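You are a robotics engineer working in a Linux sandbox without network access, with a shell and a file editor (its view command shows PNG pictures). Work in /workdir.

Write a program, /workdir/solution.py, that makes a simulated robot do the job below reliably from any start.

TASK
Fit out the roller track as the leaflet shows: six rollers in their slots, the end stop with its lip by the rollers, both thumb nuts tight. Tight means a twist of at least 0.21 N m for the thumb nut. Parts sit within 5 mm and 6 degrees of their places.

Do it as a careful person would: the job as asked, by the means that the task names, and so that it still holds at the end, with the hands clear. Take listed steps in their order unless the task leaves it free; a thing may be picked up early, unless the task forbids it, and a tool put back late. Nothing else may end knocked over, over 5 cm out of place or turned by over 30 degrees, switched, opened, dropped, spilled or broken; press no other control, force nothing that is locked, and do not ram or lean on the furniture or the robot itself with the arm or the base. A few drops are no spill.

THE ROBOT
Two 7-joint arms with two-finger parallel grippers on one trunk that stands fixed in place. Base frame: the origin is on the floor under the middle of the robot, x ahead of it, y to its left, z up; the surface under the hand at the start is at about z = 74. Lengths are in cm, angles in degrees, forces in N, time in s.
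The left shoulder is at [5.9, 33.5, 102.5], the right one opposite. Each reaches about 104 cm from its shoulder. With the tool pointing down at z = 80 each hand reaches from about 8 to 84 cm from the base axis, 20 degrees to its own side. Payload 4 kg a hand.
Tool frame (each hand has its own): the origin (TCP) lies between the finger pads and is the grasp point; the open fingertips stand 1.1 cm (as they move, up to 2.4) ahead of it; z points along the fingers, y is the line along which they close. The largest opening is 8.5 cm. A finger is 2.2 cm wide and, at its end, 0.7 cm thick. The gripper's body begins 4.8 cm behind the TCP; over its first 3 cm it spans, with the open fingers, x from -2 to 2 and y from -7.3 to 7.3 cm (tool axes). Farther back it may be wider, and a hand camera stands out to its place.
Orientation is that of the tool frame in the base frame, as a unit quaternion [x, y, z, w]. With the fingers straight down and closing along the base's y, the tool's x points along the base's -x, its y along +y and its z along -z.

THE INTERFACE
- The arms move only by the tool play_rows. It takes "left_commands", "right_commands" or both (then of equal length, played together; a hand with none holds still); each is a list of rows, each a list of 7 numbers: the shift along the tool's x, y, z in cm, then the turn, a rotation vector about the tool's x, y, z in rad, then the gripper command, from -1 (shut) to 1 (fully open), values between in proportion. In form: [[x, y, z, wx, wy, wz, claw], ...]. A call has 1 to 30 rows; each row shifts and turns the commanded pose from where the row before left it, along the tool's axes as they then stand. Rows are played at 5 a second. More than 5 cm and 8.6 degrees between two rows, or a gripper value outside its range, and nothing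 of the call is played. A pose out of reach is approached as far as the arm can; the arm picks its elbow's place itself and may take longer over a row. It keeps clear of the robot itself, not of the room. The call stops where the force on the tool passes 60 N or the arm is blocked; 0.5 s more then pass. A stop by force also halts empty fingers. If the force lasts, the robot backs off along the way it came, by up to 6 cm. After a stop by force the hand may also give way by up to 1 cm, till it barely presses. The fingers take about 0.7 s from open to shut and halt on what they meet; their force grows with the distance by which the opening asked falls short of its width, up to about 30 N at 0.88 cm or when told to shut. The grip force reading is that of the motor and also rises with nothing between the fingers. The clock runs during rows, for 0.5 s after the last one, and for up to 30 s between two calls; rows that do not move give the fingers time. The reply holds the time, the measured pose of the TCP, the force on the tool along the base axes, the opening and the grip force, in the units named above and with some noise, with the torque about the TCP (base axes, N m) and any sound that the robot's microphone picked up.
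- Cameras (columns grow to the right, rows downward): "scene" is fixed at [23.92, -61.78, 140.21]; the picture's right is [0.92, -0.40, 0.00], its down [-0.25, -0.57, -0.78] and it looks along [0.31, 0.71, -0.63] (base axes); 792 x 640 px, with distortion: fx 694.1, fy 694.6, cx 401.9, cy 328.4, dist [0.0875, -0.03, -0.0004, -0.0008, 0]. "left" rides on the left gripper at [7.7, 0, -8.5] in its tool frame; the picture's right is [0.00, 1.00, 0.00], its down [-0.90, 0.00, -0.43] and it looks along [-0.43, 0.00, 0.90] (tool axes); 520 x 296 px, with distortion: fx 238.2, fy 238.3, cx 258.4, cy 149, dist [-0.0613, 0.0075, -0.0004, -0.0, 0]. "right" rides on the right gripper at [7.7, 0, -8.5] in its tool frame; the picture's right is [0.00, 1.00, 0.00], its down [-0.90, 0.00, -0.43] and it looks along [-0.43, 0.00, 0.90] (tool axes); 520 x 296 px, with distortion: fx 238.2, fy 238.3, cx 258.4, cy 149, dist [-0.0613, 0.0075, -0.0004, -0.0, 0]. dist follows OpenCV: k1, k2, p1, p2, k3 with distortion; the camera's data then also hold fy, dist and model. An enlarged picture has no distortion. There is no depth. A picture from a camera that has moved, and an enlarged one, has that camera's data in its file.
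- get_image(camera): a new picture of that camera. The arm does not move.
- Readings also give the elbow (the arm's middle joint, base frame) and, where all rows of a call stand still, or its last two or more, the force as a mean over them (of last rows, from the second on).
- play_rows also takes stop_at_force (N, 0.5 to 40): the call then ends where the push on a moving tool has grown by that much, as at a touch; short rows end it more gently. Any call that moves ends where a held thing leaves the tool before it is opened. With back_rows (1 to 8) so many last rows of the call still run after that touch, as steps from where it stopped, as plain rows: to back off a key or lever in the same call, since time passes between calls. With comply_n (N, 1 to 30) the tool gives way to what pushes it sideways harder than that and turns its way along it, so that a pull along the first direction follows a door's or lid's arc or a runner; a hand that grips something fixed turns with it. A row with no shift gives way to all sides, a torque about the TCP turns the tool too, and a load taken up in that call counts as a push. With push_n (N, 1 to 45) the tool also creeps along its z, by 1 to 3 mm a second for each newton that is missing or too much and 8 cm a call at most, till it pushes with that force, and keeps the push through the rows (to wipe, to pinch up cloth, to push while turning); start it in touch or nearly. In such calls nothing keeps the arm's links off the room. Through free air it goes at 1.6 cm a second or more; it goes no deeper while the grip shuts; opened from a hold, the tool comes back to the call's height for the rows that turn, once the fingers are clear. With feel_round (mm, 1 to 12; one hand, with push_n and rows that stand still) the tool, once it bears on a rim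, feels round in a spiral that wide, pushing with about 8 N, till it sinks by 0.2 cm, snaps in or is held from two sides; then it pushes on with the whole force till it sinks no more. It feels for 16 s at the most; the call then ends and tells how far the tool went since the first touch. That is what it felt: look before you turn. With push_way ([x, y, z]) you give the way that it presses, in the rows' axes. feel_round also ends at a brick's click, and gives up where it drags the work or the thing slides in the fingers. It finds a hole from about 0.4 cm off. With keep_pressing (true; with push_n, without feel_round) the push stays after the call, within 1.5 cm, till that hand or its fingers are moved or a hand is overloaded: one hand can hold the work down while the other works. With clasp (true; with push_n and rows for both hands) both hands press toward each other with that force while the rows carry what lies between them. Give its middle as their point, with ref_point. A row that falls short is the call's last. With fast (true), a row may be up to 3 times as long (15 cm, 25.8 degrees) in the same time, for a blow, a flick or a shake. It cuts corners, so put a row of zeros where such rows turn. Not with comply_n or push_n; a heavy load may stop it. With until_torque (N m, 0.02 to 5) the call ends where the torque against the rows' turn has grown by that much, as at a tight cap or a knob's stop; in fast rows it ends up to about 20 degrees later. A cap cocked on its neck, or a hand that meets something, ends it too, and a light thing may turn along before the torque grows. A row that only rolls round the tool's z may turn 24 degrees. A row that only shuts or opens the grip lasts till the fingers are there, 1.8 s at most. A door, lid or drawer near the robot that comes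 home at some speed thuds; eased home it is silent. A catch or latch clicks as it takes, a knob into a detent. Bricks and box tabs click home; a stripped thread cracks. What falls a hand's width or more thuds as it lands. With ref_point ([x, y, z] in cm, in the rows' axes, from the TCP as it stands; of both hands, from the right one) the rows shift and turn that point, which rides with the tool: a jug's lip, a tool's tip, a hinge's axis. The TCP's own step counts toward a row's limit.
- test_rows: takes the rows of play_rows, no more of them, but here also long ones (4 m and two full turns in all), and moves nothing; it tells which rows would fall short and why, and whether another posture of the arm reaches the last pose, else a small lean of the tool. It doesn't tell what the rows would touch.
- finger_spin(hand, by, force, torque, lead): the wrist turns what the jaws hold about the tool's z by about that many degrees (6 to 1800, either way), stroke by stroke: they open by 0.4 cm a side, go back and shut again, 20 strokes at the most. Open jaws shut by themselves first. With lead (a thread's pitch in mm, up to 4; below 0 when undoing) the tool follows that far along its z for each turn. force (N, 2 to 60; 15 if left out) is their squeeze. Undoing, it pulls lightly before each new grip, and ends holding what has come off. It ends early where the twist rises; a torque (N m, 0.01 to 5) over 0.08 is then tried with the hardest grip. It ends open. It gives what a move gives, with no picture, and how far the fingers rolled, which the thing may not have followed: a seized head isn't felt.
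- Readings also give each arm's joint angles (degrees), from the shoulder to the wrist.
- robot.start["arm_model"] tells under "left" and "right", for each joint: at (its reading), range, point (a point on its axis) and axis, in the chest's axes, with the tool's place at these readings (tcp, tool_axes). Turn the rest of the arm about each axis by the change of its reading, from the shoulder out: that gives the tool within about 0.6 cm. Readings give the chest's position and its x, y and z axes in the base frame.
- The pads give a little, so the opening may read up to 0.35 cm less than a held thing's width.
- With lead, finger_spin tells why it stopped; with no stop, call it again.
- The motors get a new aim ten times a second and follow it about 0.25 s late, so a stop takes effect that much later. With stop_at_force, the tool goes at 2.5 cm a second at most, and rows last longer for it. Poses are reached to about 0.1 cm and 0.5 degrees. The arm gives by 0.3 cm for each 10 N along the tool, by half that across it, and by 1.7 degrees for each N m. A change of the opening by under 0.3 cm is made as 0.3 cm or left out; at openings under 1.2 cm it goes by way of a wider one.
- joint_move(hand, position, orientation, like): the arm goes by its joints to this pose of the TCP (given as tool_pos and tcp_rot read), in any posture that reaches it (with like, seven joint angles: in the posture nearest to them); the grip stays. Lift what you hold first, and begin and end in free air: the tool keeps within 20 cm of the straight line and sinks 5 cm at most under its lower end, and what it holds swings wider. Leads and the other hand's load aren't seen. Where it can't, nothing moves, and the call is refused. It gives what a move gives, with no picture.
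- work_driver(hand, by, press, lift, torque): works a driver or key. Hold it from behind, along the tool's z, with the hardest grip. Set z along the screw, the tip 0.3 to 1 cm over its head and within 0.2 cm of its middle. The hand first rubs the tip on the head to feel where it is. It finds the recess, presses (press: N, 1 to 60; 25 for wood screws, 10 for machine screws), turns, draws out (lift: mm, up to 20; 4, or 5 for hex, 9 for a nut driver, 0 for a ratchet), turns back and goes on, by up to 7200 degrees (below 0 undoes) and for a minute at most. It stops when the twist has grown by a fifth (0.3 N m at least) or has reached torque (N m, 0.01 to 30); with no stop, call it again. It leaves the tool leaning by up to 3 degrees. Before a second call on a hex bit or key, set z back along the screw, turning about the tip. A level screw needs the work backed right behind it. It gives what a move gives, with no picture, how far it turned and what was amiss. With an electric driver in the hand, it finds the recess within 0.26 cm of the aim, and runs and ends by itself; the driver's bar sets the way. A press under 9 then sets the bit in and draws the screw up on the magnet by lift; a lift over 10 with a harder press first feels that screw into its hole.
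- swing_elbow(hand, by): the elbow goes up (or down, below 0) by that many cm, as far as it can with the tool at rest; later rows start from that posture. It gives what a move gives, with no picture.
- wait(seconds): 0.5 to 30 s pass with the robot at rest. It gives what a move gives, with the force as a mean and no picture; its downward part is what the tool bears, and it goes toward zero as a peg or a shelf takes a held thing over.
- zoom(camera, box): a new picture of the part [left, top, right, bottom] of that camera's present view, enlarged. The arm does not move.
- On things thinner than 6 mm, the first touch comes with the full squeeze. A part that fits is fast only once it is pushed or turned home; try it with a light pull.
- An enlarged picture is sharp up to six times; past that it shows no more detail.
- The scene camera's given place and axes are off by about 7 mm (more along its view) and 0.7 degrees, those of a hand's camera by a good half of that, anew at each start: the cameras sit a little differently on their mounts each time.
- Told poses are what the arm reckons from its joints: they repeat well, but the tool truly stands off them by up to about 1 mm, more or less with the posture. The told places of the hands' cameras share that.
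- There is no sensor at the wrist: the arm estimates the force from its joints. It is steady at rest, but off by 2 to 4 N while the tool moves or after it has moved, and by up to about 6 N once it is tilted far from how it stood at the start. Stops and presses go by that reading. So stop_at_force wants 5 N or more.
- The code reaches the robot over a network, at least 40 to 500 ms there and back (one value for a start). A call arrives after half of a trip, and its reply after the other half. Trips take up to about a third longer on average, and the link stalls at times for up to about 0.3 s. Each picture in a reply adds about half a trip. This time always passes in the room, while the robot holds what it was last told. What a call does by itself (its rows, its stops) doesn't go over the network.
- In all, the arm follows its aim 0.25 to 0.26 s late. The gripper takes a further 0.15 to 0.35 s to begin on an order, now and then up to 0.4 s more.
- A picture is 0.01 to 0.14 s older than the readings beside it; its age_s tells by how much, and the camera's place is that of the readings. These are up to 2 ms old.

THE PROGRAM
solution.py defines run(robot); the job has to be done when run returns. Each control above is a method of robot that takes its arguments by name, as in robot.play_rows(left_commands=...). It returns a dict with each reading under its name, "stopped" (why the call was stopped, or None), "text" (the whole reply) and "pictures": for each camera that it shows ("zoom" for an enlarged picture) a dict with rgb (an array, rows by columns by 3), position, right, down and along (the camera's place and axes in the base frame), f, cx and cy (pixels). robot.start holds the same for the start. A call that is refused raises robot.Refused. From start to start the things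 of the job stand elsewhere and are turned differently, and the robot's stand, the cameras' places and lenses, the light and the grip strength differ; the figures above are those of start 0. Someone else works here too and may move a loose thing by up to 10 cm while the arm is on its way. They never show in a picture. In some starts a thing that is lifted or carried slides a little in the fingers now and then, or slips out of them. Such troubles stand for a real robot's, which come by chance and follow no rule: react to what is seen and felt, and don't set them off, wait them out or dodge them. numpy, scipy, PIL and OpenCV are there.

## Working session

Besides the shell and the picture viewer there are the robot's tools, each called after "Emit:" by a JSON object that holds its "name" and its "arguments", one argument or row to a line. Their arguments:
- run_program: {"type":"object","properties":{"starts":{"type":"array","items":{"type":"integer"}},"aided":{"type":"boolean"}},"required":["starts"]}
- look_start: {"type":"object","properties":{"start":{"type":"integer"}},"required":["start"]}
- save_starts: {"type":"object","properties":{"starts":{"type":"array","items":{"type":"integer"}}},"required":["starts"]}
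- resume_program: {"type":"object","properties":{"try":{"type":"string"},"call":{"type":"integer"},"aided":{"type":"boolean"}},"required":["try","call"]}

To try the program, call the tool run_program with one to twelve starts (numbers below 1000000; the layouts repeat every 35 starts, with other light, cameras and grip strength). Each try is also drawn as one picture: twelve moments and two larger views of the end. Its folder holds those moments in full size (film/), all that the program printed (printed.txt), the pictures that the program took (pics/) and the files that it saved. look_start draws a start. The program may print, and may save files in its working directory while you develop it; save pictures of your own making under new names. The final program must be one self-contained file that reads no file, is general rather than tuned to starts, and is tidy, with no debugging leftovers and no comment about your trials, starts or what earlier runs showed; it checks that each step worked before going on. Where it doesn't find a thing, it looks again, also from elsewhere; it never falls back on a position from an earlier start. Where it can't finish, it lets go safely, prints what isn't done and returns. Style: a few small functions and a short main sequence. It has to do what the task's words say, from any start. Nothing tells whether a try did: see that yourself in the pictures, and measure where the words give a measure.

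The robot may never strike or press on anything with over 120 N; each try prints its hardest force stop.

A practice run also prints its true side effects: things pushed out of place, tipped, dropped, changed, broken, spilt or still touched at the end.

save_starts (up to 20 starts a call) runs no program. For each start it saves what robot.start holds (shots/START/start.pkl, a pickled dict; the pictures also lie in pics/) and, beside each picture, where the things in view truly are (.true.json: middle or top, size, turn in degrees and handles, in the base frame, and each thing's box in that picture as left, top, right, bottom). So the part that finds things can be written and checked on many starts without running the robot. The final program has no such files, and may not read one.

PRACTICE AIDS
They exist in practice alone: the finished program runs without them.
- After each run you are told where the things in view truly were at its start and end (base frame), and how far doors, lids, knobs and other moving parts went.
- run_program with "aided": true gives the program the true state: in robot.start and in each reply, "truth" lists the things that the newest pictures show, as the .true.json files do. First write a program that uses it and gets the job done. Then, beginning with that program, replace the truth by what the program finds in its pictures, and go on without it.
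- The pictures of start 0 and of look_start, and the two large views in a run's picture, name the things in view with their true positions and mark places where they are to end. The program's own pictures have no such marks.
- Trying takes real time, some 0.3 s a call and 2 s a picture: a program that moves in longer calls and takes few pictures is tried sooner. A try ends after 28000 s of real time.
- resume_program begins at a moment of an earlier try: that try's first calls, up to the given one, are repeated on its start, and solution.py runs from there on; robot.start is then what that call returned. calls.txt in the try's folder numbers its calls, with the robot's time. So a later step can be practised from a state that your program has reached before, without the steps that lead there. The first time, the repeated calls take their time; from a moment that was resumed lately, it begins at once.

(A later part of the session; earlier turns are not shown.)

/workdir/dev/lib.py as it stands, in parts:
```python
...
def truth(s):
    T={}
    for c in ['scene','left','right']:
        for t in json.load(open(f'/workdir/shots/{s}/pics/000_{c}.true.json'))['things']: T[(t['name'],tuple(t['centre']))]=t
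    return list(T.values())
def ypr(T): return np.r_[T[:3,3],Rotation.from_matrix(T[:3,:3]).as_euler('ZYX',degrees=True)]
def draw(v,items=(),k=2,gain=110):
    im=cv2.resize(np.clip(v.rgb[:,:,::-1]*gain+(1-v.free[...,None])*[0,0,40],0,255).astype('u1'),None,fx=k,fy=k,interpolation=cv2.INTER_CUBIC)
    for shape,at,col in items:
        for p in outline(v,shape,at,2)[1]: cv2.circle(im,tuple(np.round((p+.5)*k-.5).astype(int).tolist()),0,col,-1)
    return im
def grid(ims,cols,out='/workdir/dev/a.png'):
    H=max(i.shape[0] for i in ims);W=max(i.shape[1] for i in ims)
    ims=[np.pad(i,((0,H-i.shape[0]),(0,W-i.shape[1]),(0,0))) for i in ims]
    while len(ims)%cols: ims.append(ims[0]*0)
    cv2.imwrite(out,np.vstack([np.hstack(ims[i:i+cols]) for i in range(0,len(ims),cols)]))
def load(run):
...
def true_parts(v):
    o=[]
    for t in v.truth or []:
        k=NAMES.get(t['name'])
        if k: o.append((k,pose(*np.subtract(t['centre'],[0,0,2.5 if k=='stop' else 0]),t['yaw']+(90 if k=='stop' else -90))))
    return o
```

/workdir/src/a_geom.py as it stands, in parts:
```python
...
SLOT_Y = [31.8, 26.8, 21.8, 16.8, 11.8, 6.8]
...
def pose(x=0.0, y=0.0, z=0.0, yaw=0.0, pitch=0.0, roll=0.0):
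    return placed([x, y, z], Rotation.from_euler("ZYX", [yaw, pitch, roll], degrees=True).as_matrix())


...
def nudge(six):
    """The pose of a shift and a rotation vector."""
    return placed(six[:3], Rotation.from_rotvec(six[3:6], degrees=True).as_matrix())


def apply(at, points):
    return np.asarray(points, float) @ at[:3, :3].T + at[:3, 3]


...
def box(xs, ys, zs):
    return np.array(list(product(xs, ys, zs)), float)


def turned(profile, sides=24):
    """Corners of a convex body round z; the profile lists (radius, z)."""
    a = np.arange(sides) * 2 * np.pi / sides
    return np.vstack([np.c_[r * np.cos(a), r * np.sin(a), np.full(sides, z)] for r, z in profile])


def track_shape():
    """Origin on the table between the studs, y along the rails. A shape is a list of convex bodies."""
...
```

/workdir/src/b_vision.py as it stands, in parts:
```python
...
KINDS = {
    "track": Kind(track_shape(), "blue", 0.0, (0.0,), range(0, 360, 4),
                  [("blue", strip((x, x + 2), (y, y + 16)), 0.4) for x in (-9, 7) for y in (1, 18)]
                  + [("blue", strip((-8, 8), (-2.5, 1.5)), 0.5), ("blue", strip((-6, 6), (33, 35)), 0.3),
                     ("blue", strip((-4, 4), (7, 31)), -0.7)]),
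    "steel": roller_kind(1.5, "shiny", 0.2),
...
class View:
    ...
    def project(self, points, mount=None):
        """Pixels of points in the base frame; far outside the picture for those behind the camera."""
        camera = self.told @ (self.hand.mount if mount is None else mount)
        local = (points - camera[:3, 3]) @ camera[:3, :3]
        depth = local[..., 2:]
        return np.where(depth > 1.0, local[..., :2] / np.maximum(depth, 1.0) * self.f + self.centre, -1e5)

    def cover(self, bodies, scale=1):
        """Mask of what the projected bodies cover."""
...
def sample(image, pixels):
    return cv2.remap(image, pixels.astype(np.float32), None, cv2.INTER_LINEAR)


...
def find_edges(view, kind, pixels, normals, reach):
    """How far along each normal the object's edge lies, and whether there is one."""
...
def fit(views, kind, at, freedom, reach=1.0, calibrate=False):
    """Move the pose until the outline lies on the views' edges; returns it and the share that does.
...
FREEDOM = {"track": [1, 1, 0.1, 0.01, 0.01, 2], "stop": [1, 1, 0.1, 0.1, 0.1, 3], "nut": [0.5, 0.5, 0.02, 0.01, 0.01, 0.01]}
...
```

View /workdir/start0/pics/000_scene.png

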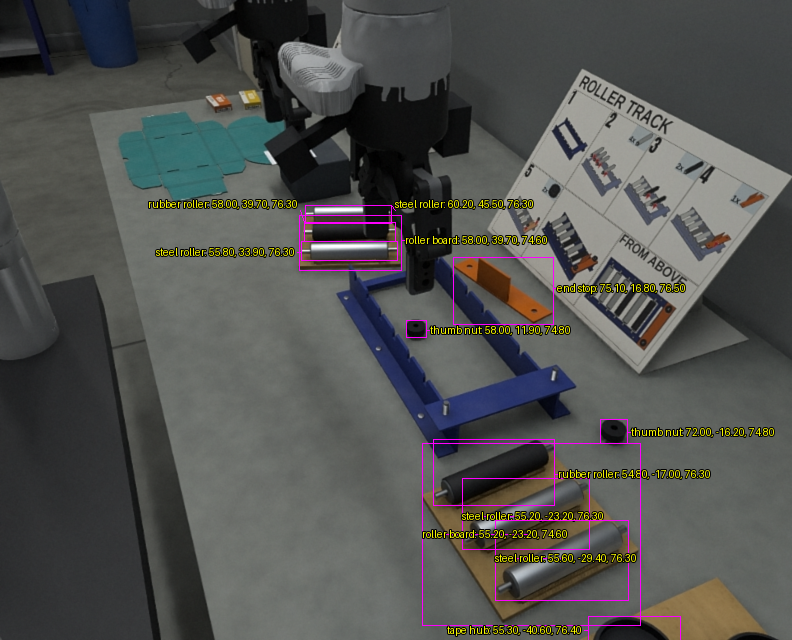

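View /workdir/dev/a.png

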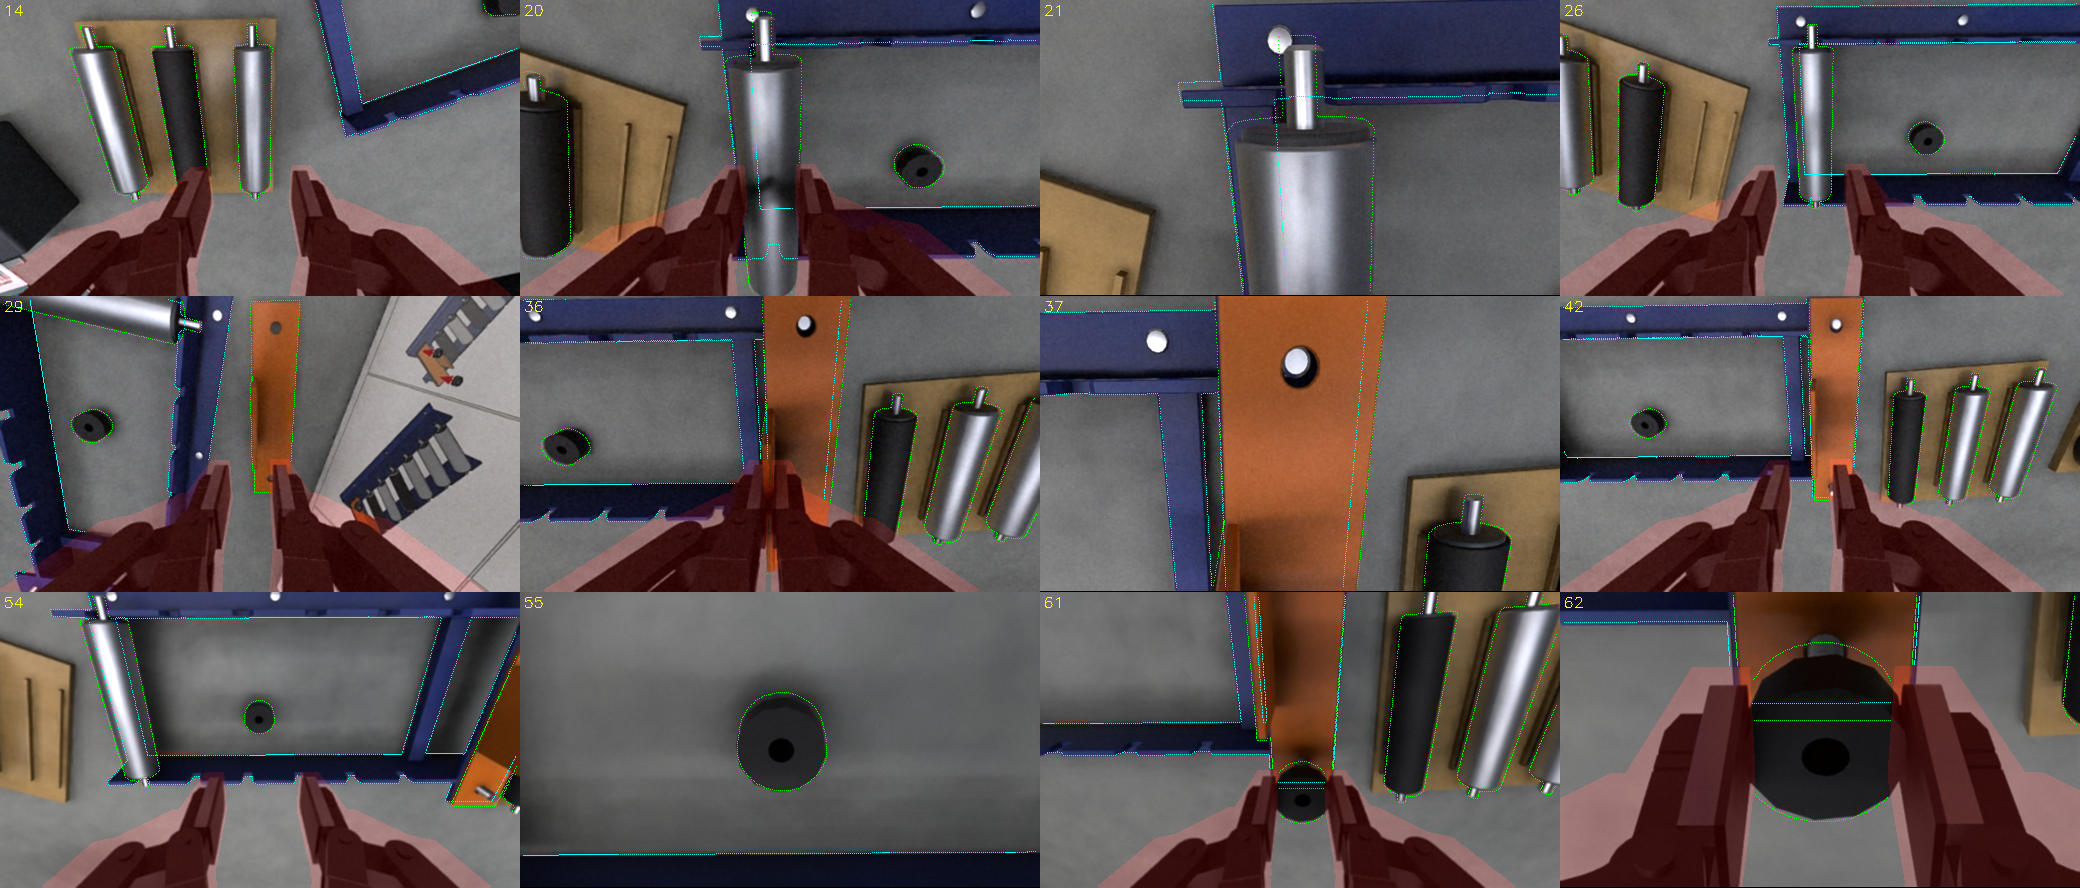

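```bash
cd /workdir; cut -c1-220 runs/006_start0/log.txt; cat dev/layouts.py; cat dev/t2.py
```

```text
[3]   > play_r r 13  t=6.8 [ 38.05 -42.06  99.95 -90.     0.08  -0.08] gap 8.52 F [-0.4, -0.2, 0.3] q7 103.7 
[4]   > play_r l 6  t=9.0 [56.5   6.77 95.82 15.63  0.24 -0.08] gap 8.52 F [-0.8, 0.7, -1.3] q7 120.1 
[6]   > play_r l 12  t=12.8 [ 61.53  10.93  93.7  100.39  -0.48  -0.04] gap 8.52 F [0.2, -0.1, -0.5] q7 50.6 
[8]   > play_r l 14  t=17.1 [  62.39   10.91   95.83 -179.3     0.47  -19.81] gap 8.52 F [1.2, 2.6, -1.0] q7 -29.3 
[10]   > play_r l 4  t=19.4 [  62.53    4.95   85.75 -179.54    0.     -0.23] gap 8.52 F [1.6, -1.3, -0.2] q7 -26.3 
[11] cal left [59.98 -8.8  73.87 -0.11 -0.01 -0.01] 0.8802704852824185 [ 0.53  0.26  0.27  0.55 -0.27 -0.33]
[12]   > play_r l 2  t=22.2 [  62.53    4.95   85.78 -179.54   -0.11   -0.23] gap 4.44 F [1.7, -1.3, 0.0] q7 -26.3 
[13]   > play_r l 11  t=25.2 [ 55.76  33.88  87.88 159.27   0.25   0.07] gap 4.44 F [1.0, 0.1, 0.7] q7 19.1 
[14] truth steel roller [55.8, 33.9, 76.3] 69.0 90
[15]   > play_r l 4  t=27.4 [ 55.84  33.84  79.75 158.68   0.11  -0.02] gap 4.44 F [1.2, -0.2, -0.6] q7 18.9 
[16]   > play_r l 5 {'stop_at_force': 12} t=29.3 [ 55.82  33.91  77.72 159.02  -0.2    0.15] gap 4.44 F [-0.2, -0.3, -0.9] q7 18.9 
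[17]   > play_r l 2  t=31.5 [ 55.84  33.9   77.76 159.02  -0.34   0.06] gap 2.93 F [-0.4, -0.6, -1.0] q7 19.0 
[19]   > play_r l 8  t=34.5 [ 59.95  22.96  82.31 179.66   0.11   0.11] gap 2.93 F [1.1, 1.2, -1.6] q7 -9.3 
[20] truth steel roller [60.0, 23.0, 80.8] 90.0 90
[22]   > play_r l 13 {'stop_at_force': 8} t=39.2 [  60.14   23.     79.5  -179.89    0.11    0.  ] gap 2.93 F [0.1, -1.8, -2.0] q7 -9.6 {'stopped': "stopped in row 13 (left hand): the force on the tool changed by as much
[23] truth steel roller [60.1, 23.0, 78.0] 90.0 90
[24]   > play_r l 2  t=41.2 [  60.15   23.01   79.49 -179.89    0.11   -0.11] gap 3.89 F [1.1, 0.3, -2.2] q7 -9.6 
[25]   > play_r l 4  t=42.8 [  60.12   23.04   88.42 -179.89    0.11   -0.23] gap 3.89 F [-1.2, -1.6, 0.0] q7 -9.8 
[26] truth steel roller [60.1, 23.0, 78.0] 90.0 90
[27]   > play_r l 2  t=45.0 [ 60.1   23.03  88.32 179.66   0.11  -0.11] gap 2.35 F [0.1, -0.6, -0.1] q7 -9.3 
[28]   > play_r l 14  t=48.6 [ 73.33  16.44  88.31 -76.93   0.05   0.25] gap 2.35 F [-1.0, 0.1, -0.7] q7 -110.9 
[29] truth end stop [75.1, 16.8, 76.5] 13.0 0
[30]   > play_r l 4  t=50.8 [ 73.4   16.27  79.47 -76.93  -0.14  -0.18] gap 2.35 F [-1.1, 1.9, -0.9] q7 -109.1 
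[31]   > play_r l 4 {'stop_at_force': 12} t=52.4 [ 73.32  16.49  78.43 -76.93  -0.04   0.32] gap 2.35 F [-2.9, 0.7, 0.6] q7 -109.0 
[32]   > play_r l 2  t=54.3 [ 73.32  16.47  78.44 -76.93   0.05   0.25] gap 0.41 F [-2.8, 0.9, 0.6] q7 -109.0 
[34]   > play_r l 20  t=59.8 [ 59.98  -6.99  87.78 180.    -0.46  -0.34] gap 0.41 F [0.2, 1.0, -1.1] q7 -35.9 
[35]   > play_r l 2  t=61.1 [ 59.96  -6.98  85.81 179.77   0.23   0.23] gap 0.41 F [0.4, 0.5, 0.7] q7 -35.7 
[36] truth end stop [59.9, -8.8, 83.8] -90.0 0
[38]   > play_r l 11 {'stop_at_force': 8} t=65.2 [ 60.    -6.96  83.46 179.77   0.11   0.11] gap 0.41 F [-0.6, -0.3, 6.6] q7 -35.7 
[39] truth end stop [59.9, -8.8, 81.5] -90.0 0
[40]   > play_r l 2  t=67.9 [ 60.    -6.97  83.45 179.77   0.11   0.11] gap 2.4 F [0.6, -2.1, 0.7] q7 -35.7 
[41]   > play_r l 4  t=69.5 [ 59.9   -6.96  91.72 179.77   0.11  -0.  ] gap 2.4 F [-0.2, -0.2, -0.1] q7 -35.8 
[42] truth end stop [59.9, -8.8, 81.5] -90.0 0
[43]   > play_r l 15  t=74.0 [37.8  41.86 99.86 90.16 -0.16 -0.  ] gap 2.4 F [1.0, -0.8, -2.4] q7 99.6 
[44]   > play_r r 12  t=77.3 [ 56.51  -3.04  95.83 -14.36  -0.24  -0.09] gap 8.52 F [-0.5, -3.0, 0.7] q7 120.2 
[46]   > play_r r 12  t=81.1 [ 61.59   0.89  93.75 -99.41   0.17   0.15] gap 8.52 F [-0.6, -2.0, 1.9] q7 44.3 
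[48]   > play_r r 14  t=85.3 [  62.5     0.89   95.75 -179.19    0.49  -20.03] gap 8.52 F [-0.6, -2.5, -0.1] q7 -37.5 
[50]   > play_r r 4  t=87.7 [  62.64   -5.11   85.75 -179.66    0.      0.  ] gap 8.52 F [-1.2, -1.1, 0.0] q7 -25.2 
[51] cal right [60.01 -8.74 73.86  0.1  -0.   -0.  ] 0.739513422818792 [-0.22 -0.47 -0.04  0.06  0.31 -0.15]
[52]   > play_r r 2  t=90.4 [  62.64   -5.09   85.79 -179.66    0.     -0.11] gap 4.25 F [-1.2, -1.2, 0.1] q7 -25.2 
[53]   > play_r r 8  t=93.0 [ 57.91  11.89  88.86 179.89  -0.11   0.  ] gap 4.25 F [-0.2, -1.4, -0.1] q7 -40.4 
[54] truth thumb nut [58.0, 11.9, 74.8] -157.0 0
[56]   > play_r r 4  t=95.8 [ 58.04  11.86  78.93 179.89  -0.11   0.  ] gap 4.25 F [-0.8, -0.6, 0.7] q7 -40.2 
[57]   > play_r r 6 {'stop_at_force': 12} t=97.9 [  57.99   11.91   76.96 -179.66   -0.11   -0.  ] gap 4.25 F [-0.4, -2.6, 0.1] q7 -39.7 
[58]   > play_r r 2  t=99.7 [  58.     11.91   76.97 -179.66    0.     -0.11] gap 2.95 F [-0.4, -2.6, 0.2] q7 -39.7 
[60]   > play_r r 12  t=103.7 [ 52.42  -8.69  84.52 179.89   0.     0.23] gap 2.95 F [0.4, -2.1, -0.1] q7 -27.0 
[61] truth thumb nut [52.4, -8.7, 82.3] -158.0 1
[63]   > play_r r 10 {'stop_at_force': 6} t=107.0 [ 52.47  -8.75  83.14 179.89   0.     0.23] gap 2.95 F [-0.5, -1.3, 2.2] q7 -26.9 {'stopped': "stopped in row 7 (right hand): the force on the tool changed by as much as 
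[64] truth thumb nut [52.4, -8.8, 80.9] -158.0 0
[65]   > play_r r 5 {'push_n': 8, 'feel_round': 3} t=125.0 [  52.47   -8.74   83.02 -179.43   -0.8    -0.92] gap 2.93 F [-1.3, -0.7, 9.8] q7 -27.5 {'the right tool went since the first touch': [0.01, 0.03, -0.12]}
[65] , -0.12, -0.03]
right_finger_gap: 2.93
right_finger_force: 29.9
right_joint angles: [28.9, 41.6, 1.3, 87.9, 0.4, 50.1, -27.5]
right_elbow: [30.71, -19.98, 134.01]
right joints allow a turn about the tool's z of: [190.0, -250.0]
the right tool went since the first touch: [0.01, 0.03, -0.12]
chest position: [-0.03, -0.01, 102.47]
chest axes: [[1.0, 0.0, 0.0001], [0.0, 1.0, 0.0], [-0.0001, 0.0, 1.0]]
[66] truth thumb nut [52.4, -8.8, 80.9] -163.0 0
[67]   > finger r 0 {'hand': 'right', 'by': 1800, 'force': 15, 'torque': 0.3, 'lead': 1.25} t=189.1 [52.4  -8.77 82.75 10.55 -0.66 -0.29] gap 4.39 F [-0.8, -2.2, 0.7] q7 -167.5 {'fingers rolled': 890.0, 'strokes': 6}
[67] 6, 0.002]
right_force: [-0.8, -2.2, 0.7]
right_mean force: [-0.73, -2.28, 0.73]
right_ft_torque: [0.25, -0.07, 0.05]
right_finger_gap: 4.39
right_finger_force: 0.0
right_joint angles: [53.6, 48.4, 45.4, 88.8, -37.5, 59.0, -167.5]
right_elbow: [25.4, -7.89, 130.09]
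chest position: [-0.02, -0.01, 102.47]
chest axes: [[1.0, 0.0, 0.0], [0.0, 1.0, 0.0], [0.0, 0.0, 1.0]]
fingers rolled: 890.0
strokes: 6
[68] truth thumb nut [52.4, -8.8, 80.6] 26.0 0
[70]   > finger r 0 {'hand': 'right', 'by': 1800, 'force': 15, 'torque': 0.3, 'lead': 1.25} t=249.7 [52.45 -8.8  82.49 10.21  0.1   0.12] gap 4.39 F [-1.2, -0.4, 0.1] q7 -167.1 {'fingers rolled': 720.0, 'strokes': 5}
[70] 1, -0.001]
right_force: [-1.2, -0.4, 0.1]
right_mean force: [-1.27, -0.6, 0.14]
right_ft_torque: [0.13, -0.33, 0.09]
right_finger_gap: 4.39
right_finger_force: 0.1
right_joint angles: [52.8, 48.5, 44.8, 88.9, -38.1, 58.9, -167.1]
right_elbow: [25.8, -8.11, 129.99]
chest position: [-0.02, -0.01, 102.47]
chest axes: [[1.0, 0.0, 0.0], [0.0, 1.0, 0.0], [0.0, 0.0, 1.0]]
fingers rolled: 720.0
strokes: 5
[71] truth thumb nut [52.4, -8.8, 80.4] 26.0 0
[73]   > finger r 0 {'hand': 'right', 'by': 1800, 'force': 15, 'torque': 0.3, 'lead': 1.25} t=313.8 [ 52.44  -8.77  82.47 164.6   -0.55   0.19] gap 4.44 F [-0.2, -1.2, 0.9] q7 -39.9 {'stopped': 'the twist at the wrist ro
[73] : [-0.35, -1.11, 0.81]
right_ft_torque: [0.18, -0.04, -0.1]
right_finger_gap: 4.44
right_finger_force: 0.1
right_joint angles: [30.8, 42.4, 5.2, 87.4, -3.9, 50.7, -39.9]
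right_elbow: [30.7, -18.9, 133.5]
chest position: [-0.02, -0.01, 102.47]
chest axes: [[1.0, 0.0, 0.0], [0.0, 1.0, 0.0], [0.0, 0.0, 1.0]]
fingers rolled: 553.0
strokes: 6
stopped: the twist at the wrist rose to the torque asked for
[74] truth thumb nut [52.4, -8.8, 80.2] 180.0 0
[76]   > finger r 0 {'hand': 'right', 'by': 1800, 'force': 15, 'torque': 0.3, 'lead': 1.25} t=327.4 [ 52.46  -8.79  82.48 158.1   -0.29   0.29] gap 4.44 F [-0.1, -0.8, 0.8] q7 -44.9 {'stopped': 'the twist at the wrist ro
[76]  [-0.04, -0.72, 0.76]
right_ft_torque: [-0.02, -0.23, -0.03]
right_finger_gap: 4.44
right_finger_force: 0.0
right_joint angles: [31.6, 42.4, 6.8, 87.5, -5.6, 50.7, -44.9]
right_elbow: [30.51, -18.6, 133.5]
chest position: [-0.02, -0.01, 102.47]
chest axes: [[1.0, 0.0, 0.0], [0.0, 1.0, 0.0], [0.0, 0.0, 1.0]]
fingers rolled: 1.0
strokes: 2
stopped: the twist at the wrist rose to the torque asked for
[77] truth thumb nut [52.4, -8.8, 80.2] 174.0 0
import pickle,numpy as np,cv2,json
import fitdims as F
from fitdims import *
F.MODE='tool'
D=dict(px=9.5,py0=-2.2,py1=2.2,pz0=4.6,pz1=4.9,ri=6.8,ro=7.2,y0=-2.2,y1=34.8,H=4.9,fo=9.5,ft=.2,s0=6.8,sp=5.0,sw=.45,sc=.78,sz=3.6,cz=4.45,b0=3.2,b1=4.7,b2=33.1,b3=34.6,bz0=.0,bz=1.4)
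pts=[(x,y,4.9,1) for x in np.arange(-9,9.1,1) for y in(-1.5,0,1.5)]+[(x,y,4.9,1) for x in(-7,7) for y in np.arange(2,34.5,.5)]+[(x,y,0,1) for x in(-8.5,8.5) for y in np.arange(-2,34.5,1)]+[(x,y,1.4,1) for y in(4,33.8) for x in np.arange(-6,6.1,.5)]+[(x,y,0,-1) for x in(-11.5,11.5,-3,3) for y in np.arange(8,30,1)]+[(x,y,z,-1) for y,z in((-3.2,4.9),(36.5,1.4)) for x in np.arange(-6,6.1,.5)]
pts=np.array(pts)
out={}
for s in range(35):
    d=pickle.load(open(f'shots/{s}/start.pkl','rb'))
    vs=[View(h,np.array(d[h+'_tool_pos']),None,d['pictures'][h]) for h in('left','right')]
    X,Y,A=np.meshgrid(np.arange(50,76,.5),np.arange(-25,5,.5),np.radians(np.arange(-12,12.1,1.5)),indexing='ij')
    sc=0
    for v in vs:
        b=((v.im[...,2]-v.im[...,0])/(v.im.sum(2)+30)>.1).astype('f4');b=cv2.GaussianBlur(b,(0,0),1)
        for x,y,z,w in pts[::2]:
            P=np.stack([X+x*np.cos(A)-y*np.sin(A),Y+x*np.sin(A)+y*np.cos(A),X*0+74+z],-1).reshape(X.shape[0],-1,3)
            uv=v.proj(P,np.zeros(6)).astype('f4');sc=sc+w*cv2.remap(b,uv[...,0],uv[...,1],cv2.INTER_LINEAR)
    k=sc.argmax();q=(X.flat[k],Y.flat[k],np.degrees(A.flat[k]));out[s]=q
    R=Rot.from_euler('z',q[2],degrees=True).as_matrix()[:2,:2];w=lambda x,y:R@[x,y]+q[:2]
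    dl=lambda p:np.hypot(p[0]-6,p[1]-33.5);dr=lambda p:np.hypot(p[0]-6,p[1]+33.5)
    T={}
    for c in ['scene','left','right']:
        for t in json.load(open(f'shots/{s}/pics/000_{c}.true.json'))['things']: T[(t['name'],tuple(t['centre']))]=t
    loc=lambda c:(R.T@(np.array(c[:2])-q[:2])).round(0)
    print(s,np.round(q,1),'farstud R%.0f plate L%.0f R%.0f'%(dr(w(7.6,0)),dl(w(0,0)),dr(w(0,0))),'slot3 R%.0f slot4 L%.0f'%(dr(w(0,21.8)),dl(w(0,16.8))),*[f"{n[:3]} L{dl(c):.0f} R{dr(c):.0f} {loc(c)}" for n,c in sorted(T) if n in('end stop','thumb nut')])
json.dump(out,open('dev/frames.json','w'))
from lib import *
from multiprocessing import Pool
cv2.setNumThreads(1)
N={'steel':'steel roller','rubber':'rubber roller','stop':'end stop','nut':'thumb nut'}
FR=json.load(open('/workdir/dev/frames.json'))
def job(s):
    T=truth(s);out=[]
    for h,v in enumerate(start_views(s)):
        d=detect(v,'track',2,(62,-8),(20,28));out.append(('track',s,h,(ypr(d[0][0])[[0,1,3]]-FR[str(s)]).round(1) if d else None,d[0][1] if d else 0,len(d)>1 and d[1][1]))
        for name in N:
            K=KINDS[name];tt=[t for t in T if t['name']==N[name]];hit=set()
            for a,sh in detect(v,name,K.heights[0],(62,5),(32,60)):
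                e=[norm(a[:2,3]-t['centre'][:2]) for t in tt]
                k=int(np.argmin(e)) if e else -1
                if e and e[k]<1.5: hit.add(k);out.append((name,'TP',s,h,sh,e[k],ypr(a)))
                else: out.append((name,'FP',s,h,sh,min(e+[99]),ypr(a)))
            for k,t in enumerate(tt):
                if k in hit: continue
                at=pose(*t['centre'],t['yaw']-90 if name!='stop' else t['yaw']+90)
                P=apply(at,[[x,0,0] for x in ((-6,0,6) if name!='nut' else (-1,1))])
                if sample(v.free,v.project(P)[None]).min()>.9: out.append((name,'FN',s,h,0,0,ypr(at)))
    return out
if __name__=='__main__':
    R=sum(Pool(2).map(job,range(35)),[]);pickle.dump(R,open('/workdir/dev/t2.pkl','wb'))
    print([(r[1],r[2],r[3],round(r[4],2)) for r in R if r[0]=='track' and (r[3] is None or abs(r[3][:2]).max()>1.6 or r[4]<.75)])
    for n in N:
        for c in('TP','FP','FN'):
            x=[r for r in R if r[:2]==(n,c)]
            print(n,c,len(x),np.percentile([r[4] for r in x],[0,5,25,50,75,95,100]) if x else '')
        print('  FN',[(r[2],r[3],*r[6][:2].round().tolist()) for r in R if r[:2]==(n,'FN')][:14])
        print('  FP>.7',[(r[2],r[3],round(float(r[4]),2),*r[6][:3].round().tolist()) for r in R if r[:2]==(n,'FP') and r[4]>.7 and r[6][0]<FR[str(r[2])][0]+18][:14])
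```

```bash
cd /workdir
cat > dev/t3.py <<'E'
from lib import *
import lib
V=load('006')
print({n:(v.hand.side[0],v.zoom) for n,v in V.items()})
for n in (26,42,54,55): print(n,[(t['name'],t['centre'],t['yaw']) for t in V[n].truth if 'steel' in t['name']])
def shape2(top=5.0,ft=.3,bar=1.5,sb=3.65,cz=4.55):
    bodies = [box((-9.5, 9.5), (-2.2, 2.2), (top-.4, top))]
    bodies += [box((-6.8, 6.8), ys, (0, bar)) for ys in ((3.2, 4.7), (33.1, 34.6))]
    cuts = [-2.2, *SLOT_Y[::-1], 34.8]
    for side, (a, b) in product((1, -1), zip(cuts, cuts[1:])):
        wall, first, last = (6.8 * side, 7.2 * side), a in SLOT_Y, b in SLOT_Y
        tooth = [box(wall, (a + first * gap, b - last * gap), [z]) for gap, z in ((0.45, 3.4), (0.45, cz), (0.78, top))]
        bodies += [box((6.8 * side, 9.5 * side), (a, b), (0, ft)), box(wall, (a, b), (0, sb)), np.vstack(tooth)]
    return bodies
for ns in ((5,7,9,11),(45,47,49,51)):
    h=V[ns[0]].hand
    for n in ns: V[n].hand=h
    for name,sh in (('old',track_shape()),('new',shape2())):
      for fz in (.001,.3):
        K=KINDS['track']._replace(shape=sh)
        at,s=fit([V[n] for n in ns],K,pose(60,-8.75,74),[1,1,fz,.01,.01,2],.6,True)
        print(h.side,name,fz,ypr(at),round(s,3),ypr(h.mount))
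E
cd dev; python3 t3.py
```

```text
{1: ('l', False), 2: ('r', False), 5: ('l', False), 7: ('l', False), 9: ('l', False), 11: ('l', False), 14: ('l', False), 18: ('l', False), 20: ('l', False), 21: ('l', True), 23: ('l', False), 26: ('l', False), 29: ('l', False), 33: ('l', False), 36: ('l', False), 37: ('l', True), 39: ('l', False), 42: ('l', False), 45: ('r', False), 47: ('r', False), 49: ('r', False), 51: ('r', False), 54: ('r', False), 55: ('r', True), 59: ('r', False), 61: ('r', False), 62: ('r', True), 64: ('r', False), 66: ('r', False), 68: ('r', False), 71: ('r', False), 74: ('r', False), 77: ('r', False)}
26 [('steel roller', [55.2, -23.2, 76.3], 94.0), ('steel roller', [60.2, 45.5, 76.3], 69.0), ('steel roller', [55.6, -29.4, 76.3], 94.0), ('steel roller', [60.1, 23.0, 78.0], 90.0)]
42 [('steel roller', [55.2, -23.2, 76.3], 94.0), ('steel roller', [60.2, 45.5, 76.3], 69.0), ('steel roller', [55.6, -29.4, 76.3], 94.0), ('steel roller', [60.1, 23.0, 78.0], 90.0)]
54 [('steel roller', [55.2, -23.2, 76.3], 94.0), ('steel roller', [60.2, 45.5, 76.3], 69.0), ('steel roller', [55.6, -29.4, 76.3], 94.0), ('steel roller', [60.1, 23.0, 78.0], 90.0)]
55 [('steel roller', [55.2, -23.2, 76.3], 94.0), ('steel roller', [60.2, 45.5, 76.3], 69.0), ('steel roller', [55.6, -29.4, 76.3], 94.0), ('steel roller', [60.1, 23.0, 78.0], 90.0)]
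left old 0.001 [60.   -8.8  74.   -0.01 -0.06 -0.03] 0.872 [ 0.54  0.35  0.16  0.45 -0.26 -0.24]
left old 0.3 [59.98 -8.8  73.88 -0.1  -0.01 -0.01] 0.875 [ 0.53  0.26  0.26  0.54 -0.26 -0.33]
left new 0.001 [59.97 -8.81 74.   -0.07 -0.04 -0.06] 0.862 [ 0.54  0.43  0.09  0.51 -0.24 -0.11]
left new 0.3 [59.95 -8.8  73.85 -0.19 -0.01 -0.01] 0.862 [ 0.5   0.33  0.22  0.64 -0.22 -0.22]
right old 0.001 [60.02 -8.74 74.    0.39 -0.   -0.01] 0.725 [-0.27 -0.4  -0.17 -0.21  0.39 -0.11]
right old 0.3 [60.01 -8.74 73.88  0.13 -0.   -0.  ] 0.725 [-0.22 -0.45 -0.06  0.04  0.3  -0.13]
right new 0.001 [60.   -8.72 74.    0.28 -0.   -0.  ] 0.708 [-0.27 -0.31 -0.2  -0.11  0.36  0.04]
right new 0.3 [59.99 -8.72 73.89  0.04 -0.01  0.  ] 0.703 [-0.23 -0.36 -0.1   0.13  0.29  0.02]
```

```bash
cd /workdir/dev; cat > t4.py <<'E'
from lib import *
V=load('006')
ims=[]
for n in (54,26,47,51):
    v=V[n]
    ims.append(draw(v,[(KINDS['track'].shape,v.hand.track,(255,255,0))]+[(KINDS[k].shape,a,(0,255,0)) for k,a in true_parts(v)],k=2))
    for k,a in true_parts(v):
        b,s=fit([v],KINDS[k],a,FREEDOM[k],.8)
        print(n,k,ypr(a)[:4],ypr(b)-ypr(a),round(s,2))
grid(ims,2)
E
python3 t4.py
```

```text
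54 steel [ 55.2 -23.2  76.3   4. ] [0. 0. 0. 0. 0. 0.] 0.0
54 steel [ 60.2  45.5  76.3 -21. ] [0. 0. 0. 0. 0. 0.] 0.0
54 steel [ 55.6 -29.4  76.3   4. ] [0. 0. 0. 0. 0. 0.] 0.0
54 rubber [ 58.   39.7  76.3 -21. ] [0. 0. 0. 0. 0. 0.] 0.0
54 steel [60.1 23.  78.   0. ] [ 0.12 -0.01 -0.13  0.34  0.36  0.  ] 0.82
54 rubber [ 54.8 -17.   76.3   4. ] [ 0.52  0.58  0.24 -1.38  0.21 -0.  ] 0.83
54 stop [59.9 -8.8 79.   0. ] [ 0.1   0.19 -0.01  0.32  0.01 -0.04] 0.85
54 nut [ 58.   11.9  74.8 113. ] [-0.    0.06 -0.01  0.   -0.    0.  ] 0.71
54 nut [  72.   -16.2   74.8 -137. ] [0. 0. 0. 0. 0. 0.] 0.0
26 steel [ 55.2 -23.2  76.3   4. ] [0. 0. 0. 0. 0. 0.] 0.0
26 steel [ 60.2  45.5  76.3 -21. ] [ 0.36 -0.5   0.28  0.27  0.33  0.  ] 0.87
26 steel [ 55.6 -29.4  76.3   4. ] [0. 0. 0. 0. 0. 0.] 0.0
26 rubber [ 58.   39.7  76.3 -21. ] [ 0.04 -0.24  0.22 -2.12 -3.07  0.06] 0.9
26 steel [60.1 23.  78.   0. ] [-0.01  0.05 -0.15  0.03 -0.08  0.  ] 0.78
26 rubber [ 54.8 -17.   76.3   4. ] [0. 0. 0. 0. 0. 0.] 0.0
26 stop [ 75.1  16.8  74.  103. ] [0. 0. 0. 0. 0. 0.] 0.0
26 nut [ 58.   11.9  74.8 113. ] [-0.04  0.11 -0.   -0.    0.    0.  ] 0.69
26 nut [  72.   -16.2   74.8 -137. ] [0. 0. 0. 0. 0. 0.] 0.0
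47 steel [ 55.2 -23.2  76.3   4. ] [-0.05 -0.18 -0.13 -0.36 -0.33  0.  ] 0.63
47 steel [ 60.2  45.5  76.3 -21. ] [0. 0. 0. 0. 0. 0.] 0.0
47 steel [ 55.6 -29.4  76.3   4. ] [-0.2  -0.34 -0.04 -0.69 -0.03  0.  ] 0.69
47 rubber [ 58.   39.7  76.3 -21. ] [0. 0. 0. 0. 0. 0.] 0.0
47 steel [60.1 23.  78.   0. ] [0. 0. 0. 0. 0. 0.] 0.0
47 rubber [ 54.8 -17.   76.3   4. ] [-0.09  0.08 -0.05  1.83 -1.92 -0.03] 0.86
47 stop [59.9 -8.8 79.   0. ] [ 0.02 -0.05 -0.12 -0.05  0.04 -0.02] 0.78
47 nut [ 58.   11.9  74.8 113. ] [-0.02 -0.02 -0.   -0.   -0.    0.  ] 0.96
47 nut [  72.   -16.2   74.8 -137. ] [0. 0. 0. 0. 0. 0.] 0.0
51 steel [ 55.2 -23.2  76.3   4. ] [-0.1  -0.16 -0.38 -0.1  -0.04  0.  ] 0.9
51 steel [ 60.2  45.5  76.3 -21. ] [0. 0. 0. 0. 0. 0.] 0.0
51 steel [ 55.6 -29.4  76.3   4. ] [-0.29 -0.41 -0.5   0.   -0.04  0.  ] 0.94
51 rubber [ 58.   39.7  76.3 -21. ] [0. 0. 0. 0. 0. 0.] 0.0
51 steel [60.1 23.  78.   0. ] [0. 0. 0. 0. 0. 0.] 0.0
51 rubber [ 54.8 -17.   76.3   4. ] [ 0.12  0.27  0.19 -0.34  0.15 -0.  ] 0.92
51 stop [59.9 -8.8 79.   0. ] [-0.04 -0.05 -0.16 -0.14  0.08 -0.01] 0.97
51 nut [ 58.   11.9  74.8 113. ] [ 0.07 -0.25 -0.01 -0.    0.    0.  ] 0.8
51 nut [  72.   -16.2   74.8 -137. ] [-0.06  0.17  0.01 -0.    0.   -0.  ] 0.79
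```

View /workdir/dev/a.png

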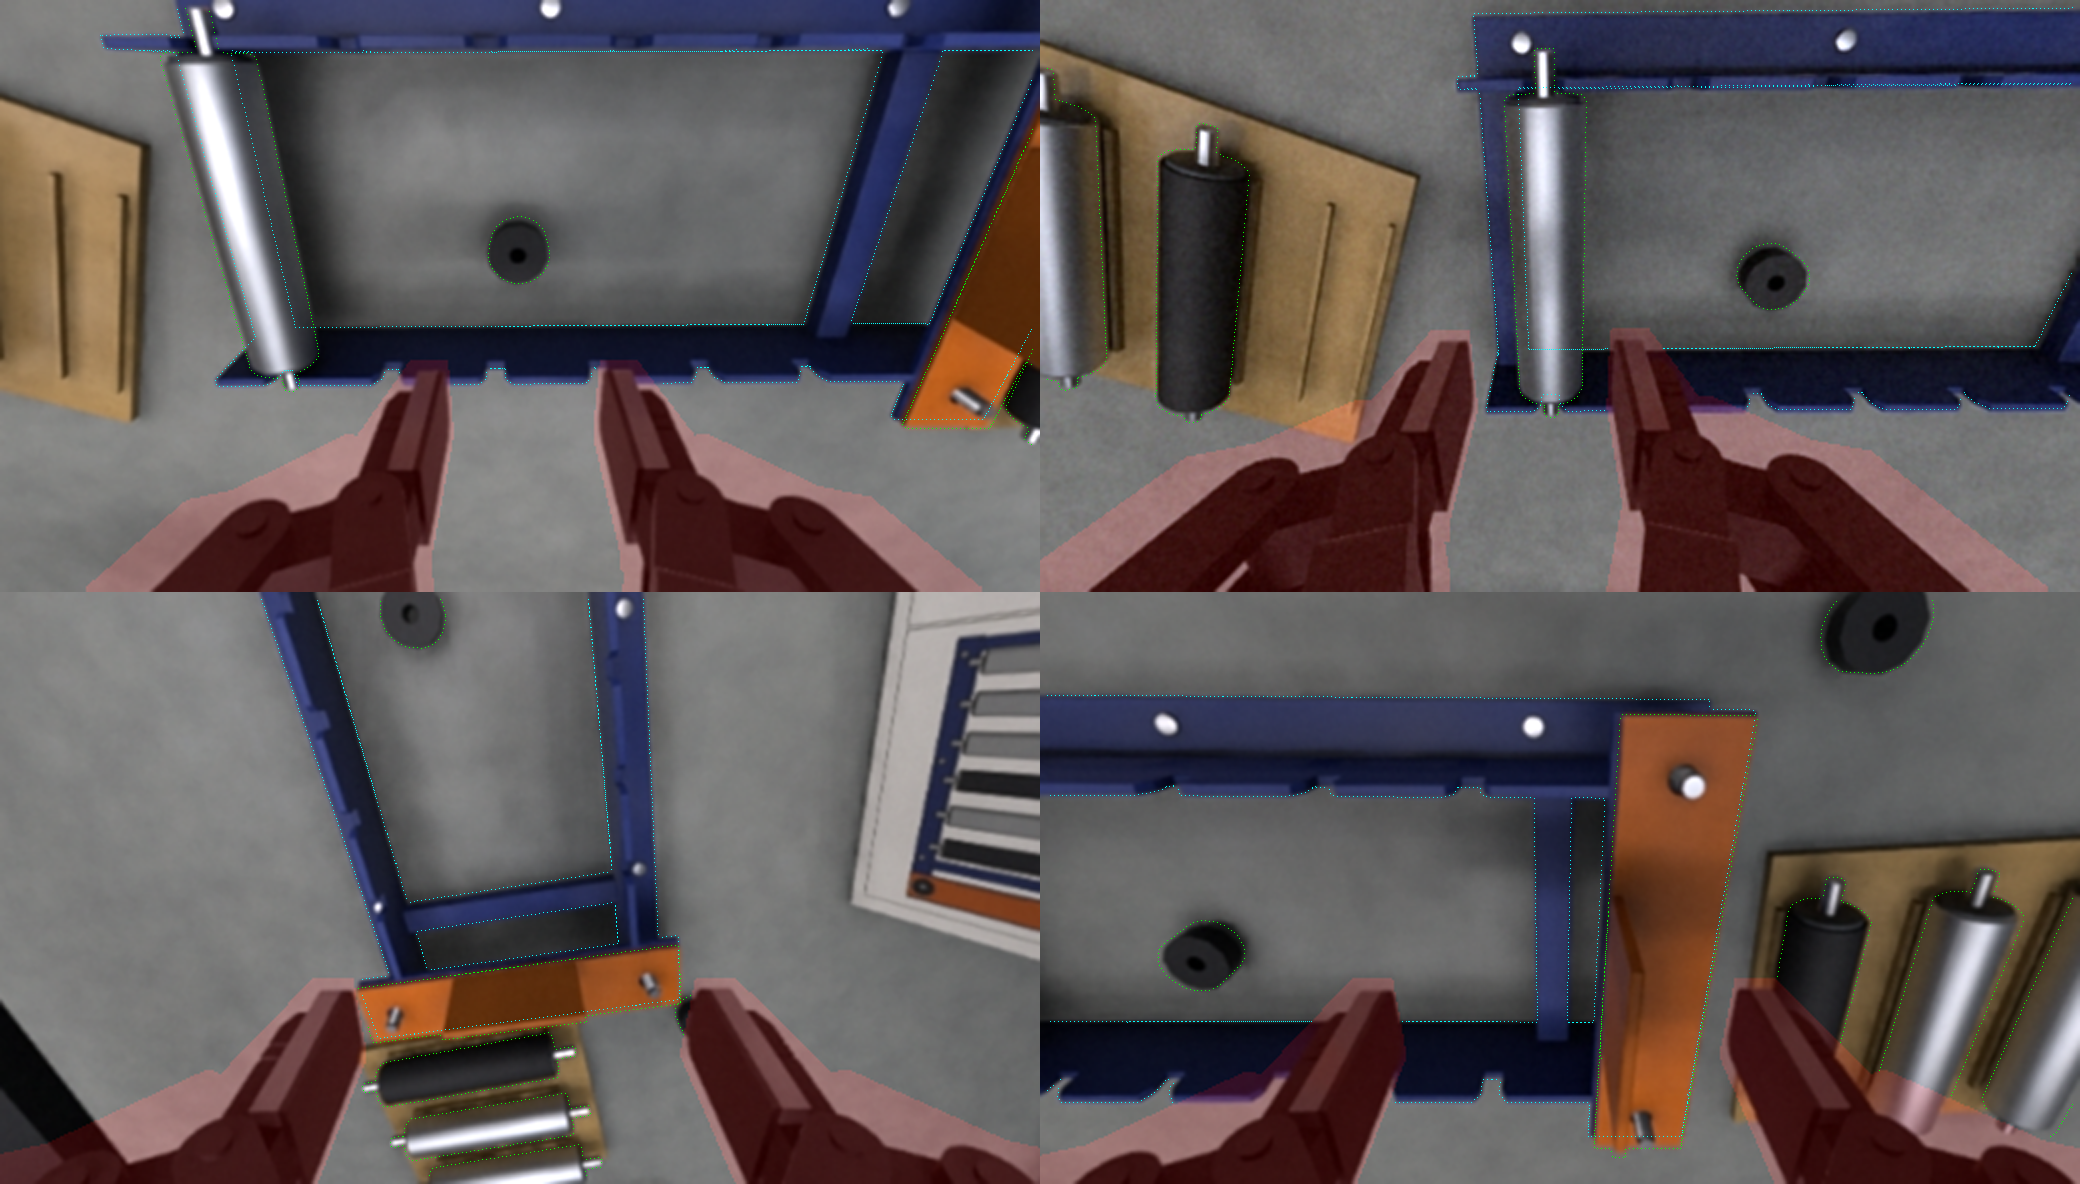

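```bash
cd /workdir/dev; cat > t5.py <<'E'
from lib import *
V=load('006')
def trk(d):
    g=type('g',(),d)
    bodies = [box((-g.px,g.px), (-g.py,g.py), (g.top-.4, g.top))]
    bodies += [box((-6.8, 6.8), ys, (0, g.bar)) for ys in ((g.b0,g.b1), (g.b2,g.b3))]
    sy=[g.s0+5*k for k in range(6)];cuts = [-g.y0, *sy, g.y1]
    for side, k in product((1, -1), range(7)):
        a,b=cuts[k:k+2]
        wall, first, last = (g.ri * side, g.ro * side), k>0, k<6
        tooth = [box(wall, (a + first * gap, b - last * gap), [z]) for gap, z in ((g.sw, 3.3), (g.sw, g.cz), (g.sc, g.H))]
        bodies += [box((g.ri * side, g.fo * side), (a, b), (0, g.ft)), box(wall, (a, b), (0, g.sb)), np.vstack(tooth)]
    return bodies
def rol(d,k):
    g=type('g',(),d);r=d['r_'+k]
    drum = turned([(r - g.rc, -g.rl), (r, -g.rl+g.rc), (r, g.rl-g.rc), (r - g.rc, g.rl)])
    return [body[:, [2, 0, 1]] for body in (drum, turned([(g.ar, -g.al), (g.ar, g.al)], 12))]
def stp(d):
    g=type('g',(),d);return [box((-g.ex,g.ex), (-g.ey,g.ey), (0, g.et)), box((-g.lx,g.lx), (g.ey-.4, g.ey), (0, g.lh))]
def nut(d):
    g=type('g',(),d);return [turned([(g.nb, -0.8), (g.nr,g.nz),(g.nr, g.nt)])]
D=dict(px=9.5,py=2.2,top=5,H=5,bar=1.5,b0=3.2,b1=4.7,b2=33.1,b3=34.6,s0=6.8,y0=2.2,y1=34.8,ri=6.8,ro=7.2,sw=.45,sc=.78,cz=4.55,fo=9.5,ft=.3,sb=3.65,
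 r_steel=1.5,r_rubber=1.55,rc=.1,rl=6.5,ar=.35,al=8,ex=9.5,ey=2,et=.4,lx=3.6,lh=5,nb=1.2,nr=1.47,nz=-.5,nt=.8)
SH={'track':trk,'steel':lambda d:rol(d,'steel'),'rubber':lambda d:rol(d,'rubber'),'stop':stp,'nut':nut}
def outline2(view, shape, at, step=3.0):
    # as outline, but returns the corner indices and weights
    n=sum(map(len,shape));P=np.vstack(shape);k=0;A=[];B=[];W=[];N=[]
    bodies = [view.project(apply(at, body)) for body in shape]
    for body, pixels in zip(shape, bodies):
        if pixels.min() > -1e4:
            start = cv2.convexHull(pixels.astype(np.float32), returnPoints=False)[:, 0];end = np.roll(start, -1)
            edge = pixels[end] - pixels[start];length = norm(edge, axis=1) + 1e-9
            walk = np.arange(step / 2, length.sum(), step);j = np.searchsorted(length.cumsum(), walk)
            A.append(start[j]+k);B.append(end[j]+k);W.append((length.cumsum()[j] - walk) / length[j]);N.append(edge[j, ::-1] * (1, -1) / length[j, None])
        k+=len(body)
    if not A: return None
    A,B,W,N=np.concatenate(A),np.concatenate(B),np.concatenate(W)[:,None],np.vstack(N)
    px=view.project(apply(at,P[A]*W+P[B]*(1-W)))
    keep = ((px > 3) & (px < np.array(view.rgb.shape[1::-1]) - 4)).all(axis=1)
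    if keep.sum()<10: return None
    A,B,W,N,px=[a[keep] for a in (A,B,W,N,px)]
    beside = px[:, None] + N[:, None] * np.array([1.2, 2.5])[:, None]
    keep = ~sample(view.cover(bodies, 2), beside * 2 + 0.5).any(axis=1) & (sample(view.free, beside) > 0.9).all(axis=1)
    return [a[keep] for a in (A,B,W,N,px)] if keep.sum()>=10 else None
GAMMA=float(sys.argv[1]);FD=float(sys.argv[2])
vs=[v for n,v in V.items() if n>2 and n<66]
for v in vs: v.rgb=v.rgb**GAMMA
keys=list(D);x=np.r_[60,-8.75,0,0,0,np.zeros(12),0,0,0,0,[D[k] for k in keys]]
for i,s in enumerate(('left','right')):
    m=[v for v in vs if v.hand.side==s][0].hand.mount;x[5+6*i:11+6*i]=np.r_[m[:3,3],Rotation.from_matrix(m[:3,:3]).as_rotvec(degrees=True)]
x0=x.copy()
def setup(x,v):
    i=v.hand.side=='right';return nudge(x[5+6*i:11+6*i]),pose(z=x[3+i]),x[17+i]
for reach in (3,2,1.5,1.5):
    d=dict(zip(keys,x[21:]));obs=[]
    for v in vs:
        v.hand.mount,off,_=setup(x,v)
        for k,a in [('track',None)]+true_parts(v):
            at=off@(pose(x[0],x[1],74,x[2]) if a is None else a)
            o=outline2(v,SH[k](d),at,6 if v.zoom else 3)
            if o is None: continue
            e,f=find_edges(v,KINDS[k],o[4],o[3],reach*(2 if v.zoom else 1))
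            if f.sum()>5: obs.append((v,k,a,o[0][f],o[1][f],o[2][f],o[3][f],(o[4]+o[3]*e[:,None])[f]))
    def res(x):
        d=dict(zip(keys,x[21:]));P={k:np.vstack(f(d)) for k,f in SH.items()};r=[]
        for v,k,a,A,B,W,N,E in obs:
            m,off,bias=setup(x,v);at=off@(pose(x[0],x[1],74,x[2]) if a is None else a)
            r.append((((v.project(apply(at,P[k][A]*W+P[k][B]*(1-W)),m)-E)*N).sum(1)+bias*(k=='track'))*(238/v.f)*(1 if k=='track' else .6))
        return np.concatenate(r+[(x-x0)[21:]*FD,(x-x0)[:21]*.1])
    x=least_squares(res,x,loss='cauchy',f_scale=.3,max_nfev=8,x_scale='jac').x
    print(reach,np.median(abs(res(x))).round(3),len(res(x)))
print('track',x[:3],'dz',x[3:5],'L',x[5:11],'R',x[11:17],'bias',x[17:19])
print({k:round(float(a),2) for k,a in zip(keys,x[21:])})
E
(python3 t5.py 1 3 > o1.txt &  python3 t5.py 2.2 3 > o2.txt; wait); cat o1.txt o2.txt
```

```text
3 0.294 16841
2 0.246 16863
1.5 0.247 16850
1.5 0.247 16850
track [60.   -8.97  0.05] dz [-0.04 -0.18] L [ 0.52  0.32  0.1  -0.26 -0.21  0.38] R [-0.19 -0.49 -0.09 -0.15  0.24  0.11] bias [-0.03 -0.12]
{'px': 9.35, 'py': 2.23, 'top': 4.36, 'H': 4.93, 'bar': 1.6, 'b0': 3.49, 'b1': 4.96, 'b2': 33.27, 'b3': 34.72, 's0': 6.99, 'y0': 2.06, 'y1': 34.98, 'ri': 6.81, 'ro': 7.21, 'sw': 0.49, 'sc': 0.73, 'cz': 4.5, 'fo': 9.54, 'ft': 0.2, 'sb': 3.56, 'r_steel': 1.49, 'r_rubber': 1.58, 'rc': 0.24, 'rl': 6.49, 'ar': 0.32, 'al': 7.97, 'ex': 9.47, 'ey': 1.97, 'et': 0.46, 'lx': 3.58, 'lh': 4.9, 'nb': 1.29, 'nr': 1.47, 'nz': -0.3, 'nt': 0.83}
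3 0.295 15991
2 0.247 16250
1.5 0.243 16316
1.5 0.245 16377
track [60.   -8.82  0.04] dz [-0.03 -0.13] L [ 0.53  0.34  0.07 -0.27 -0.24  0.37] R [-0.18 -0.42 -0.14 -0.08  0.21  0.14] bias [0.13 0.12]
{'px': 9.55, 'py': 2.2, 'top': 4.97, 'H': 4.96, 'bar': 1.62, 'b0': 3.45, 'b1': 4.8, 'b2': 33.12, 'b3': 34.57, 's0': 6.84, 'y0': 2.21, 'y1': 34.83, 'ri': 6.81, 'ro': 7.21, 'sw': 0.47, 'sc': 0.73, 'cz': 4.48, 'fo': 9.53, 'ft': 0.25, 'sb': 3.59, 'r_steel': 1.49, 'r_rubber': 1.61, 'rc': 0.22, 'rl': 6.49, 'ar': 0.29, 'al': 7.99, 'ex': 9.44, 'ey': 1.95, 'et': 0.5, 'lx': 3.63, 'lh': 4.92, 'nb': 1.37, 'nr': 1.49, 'nz': -0.27, 'nt': 0.87}
```

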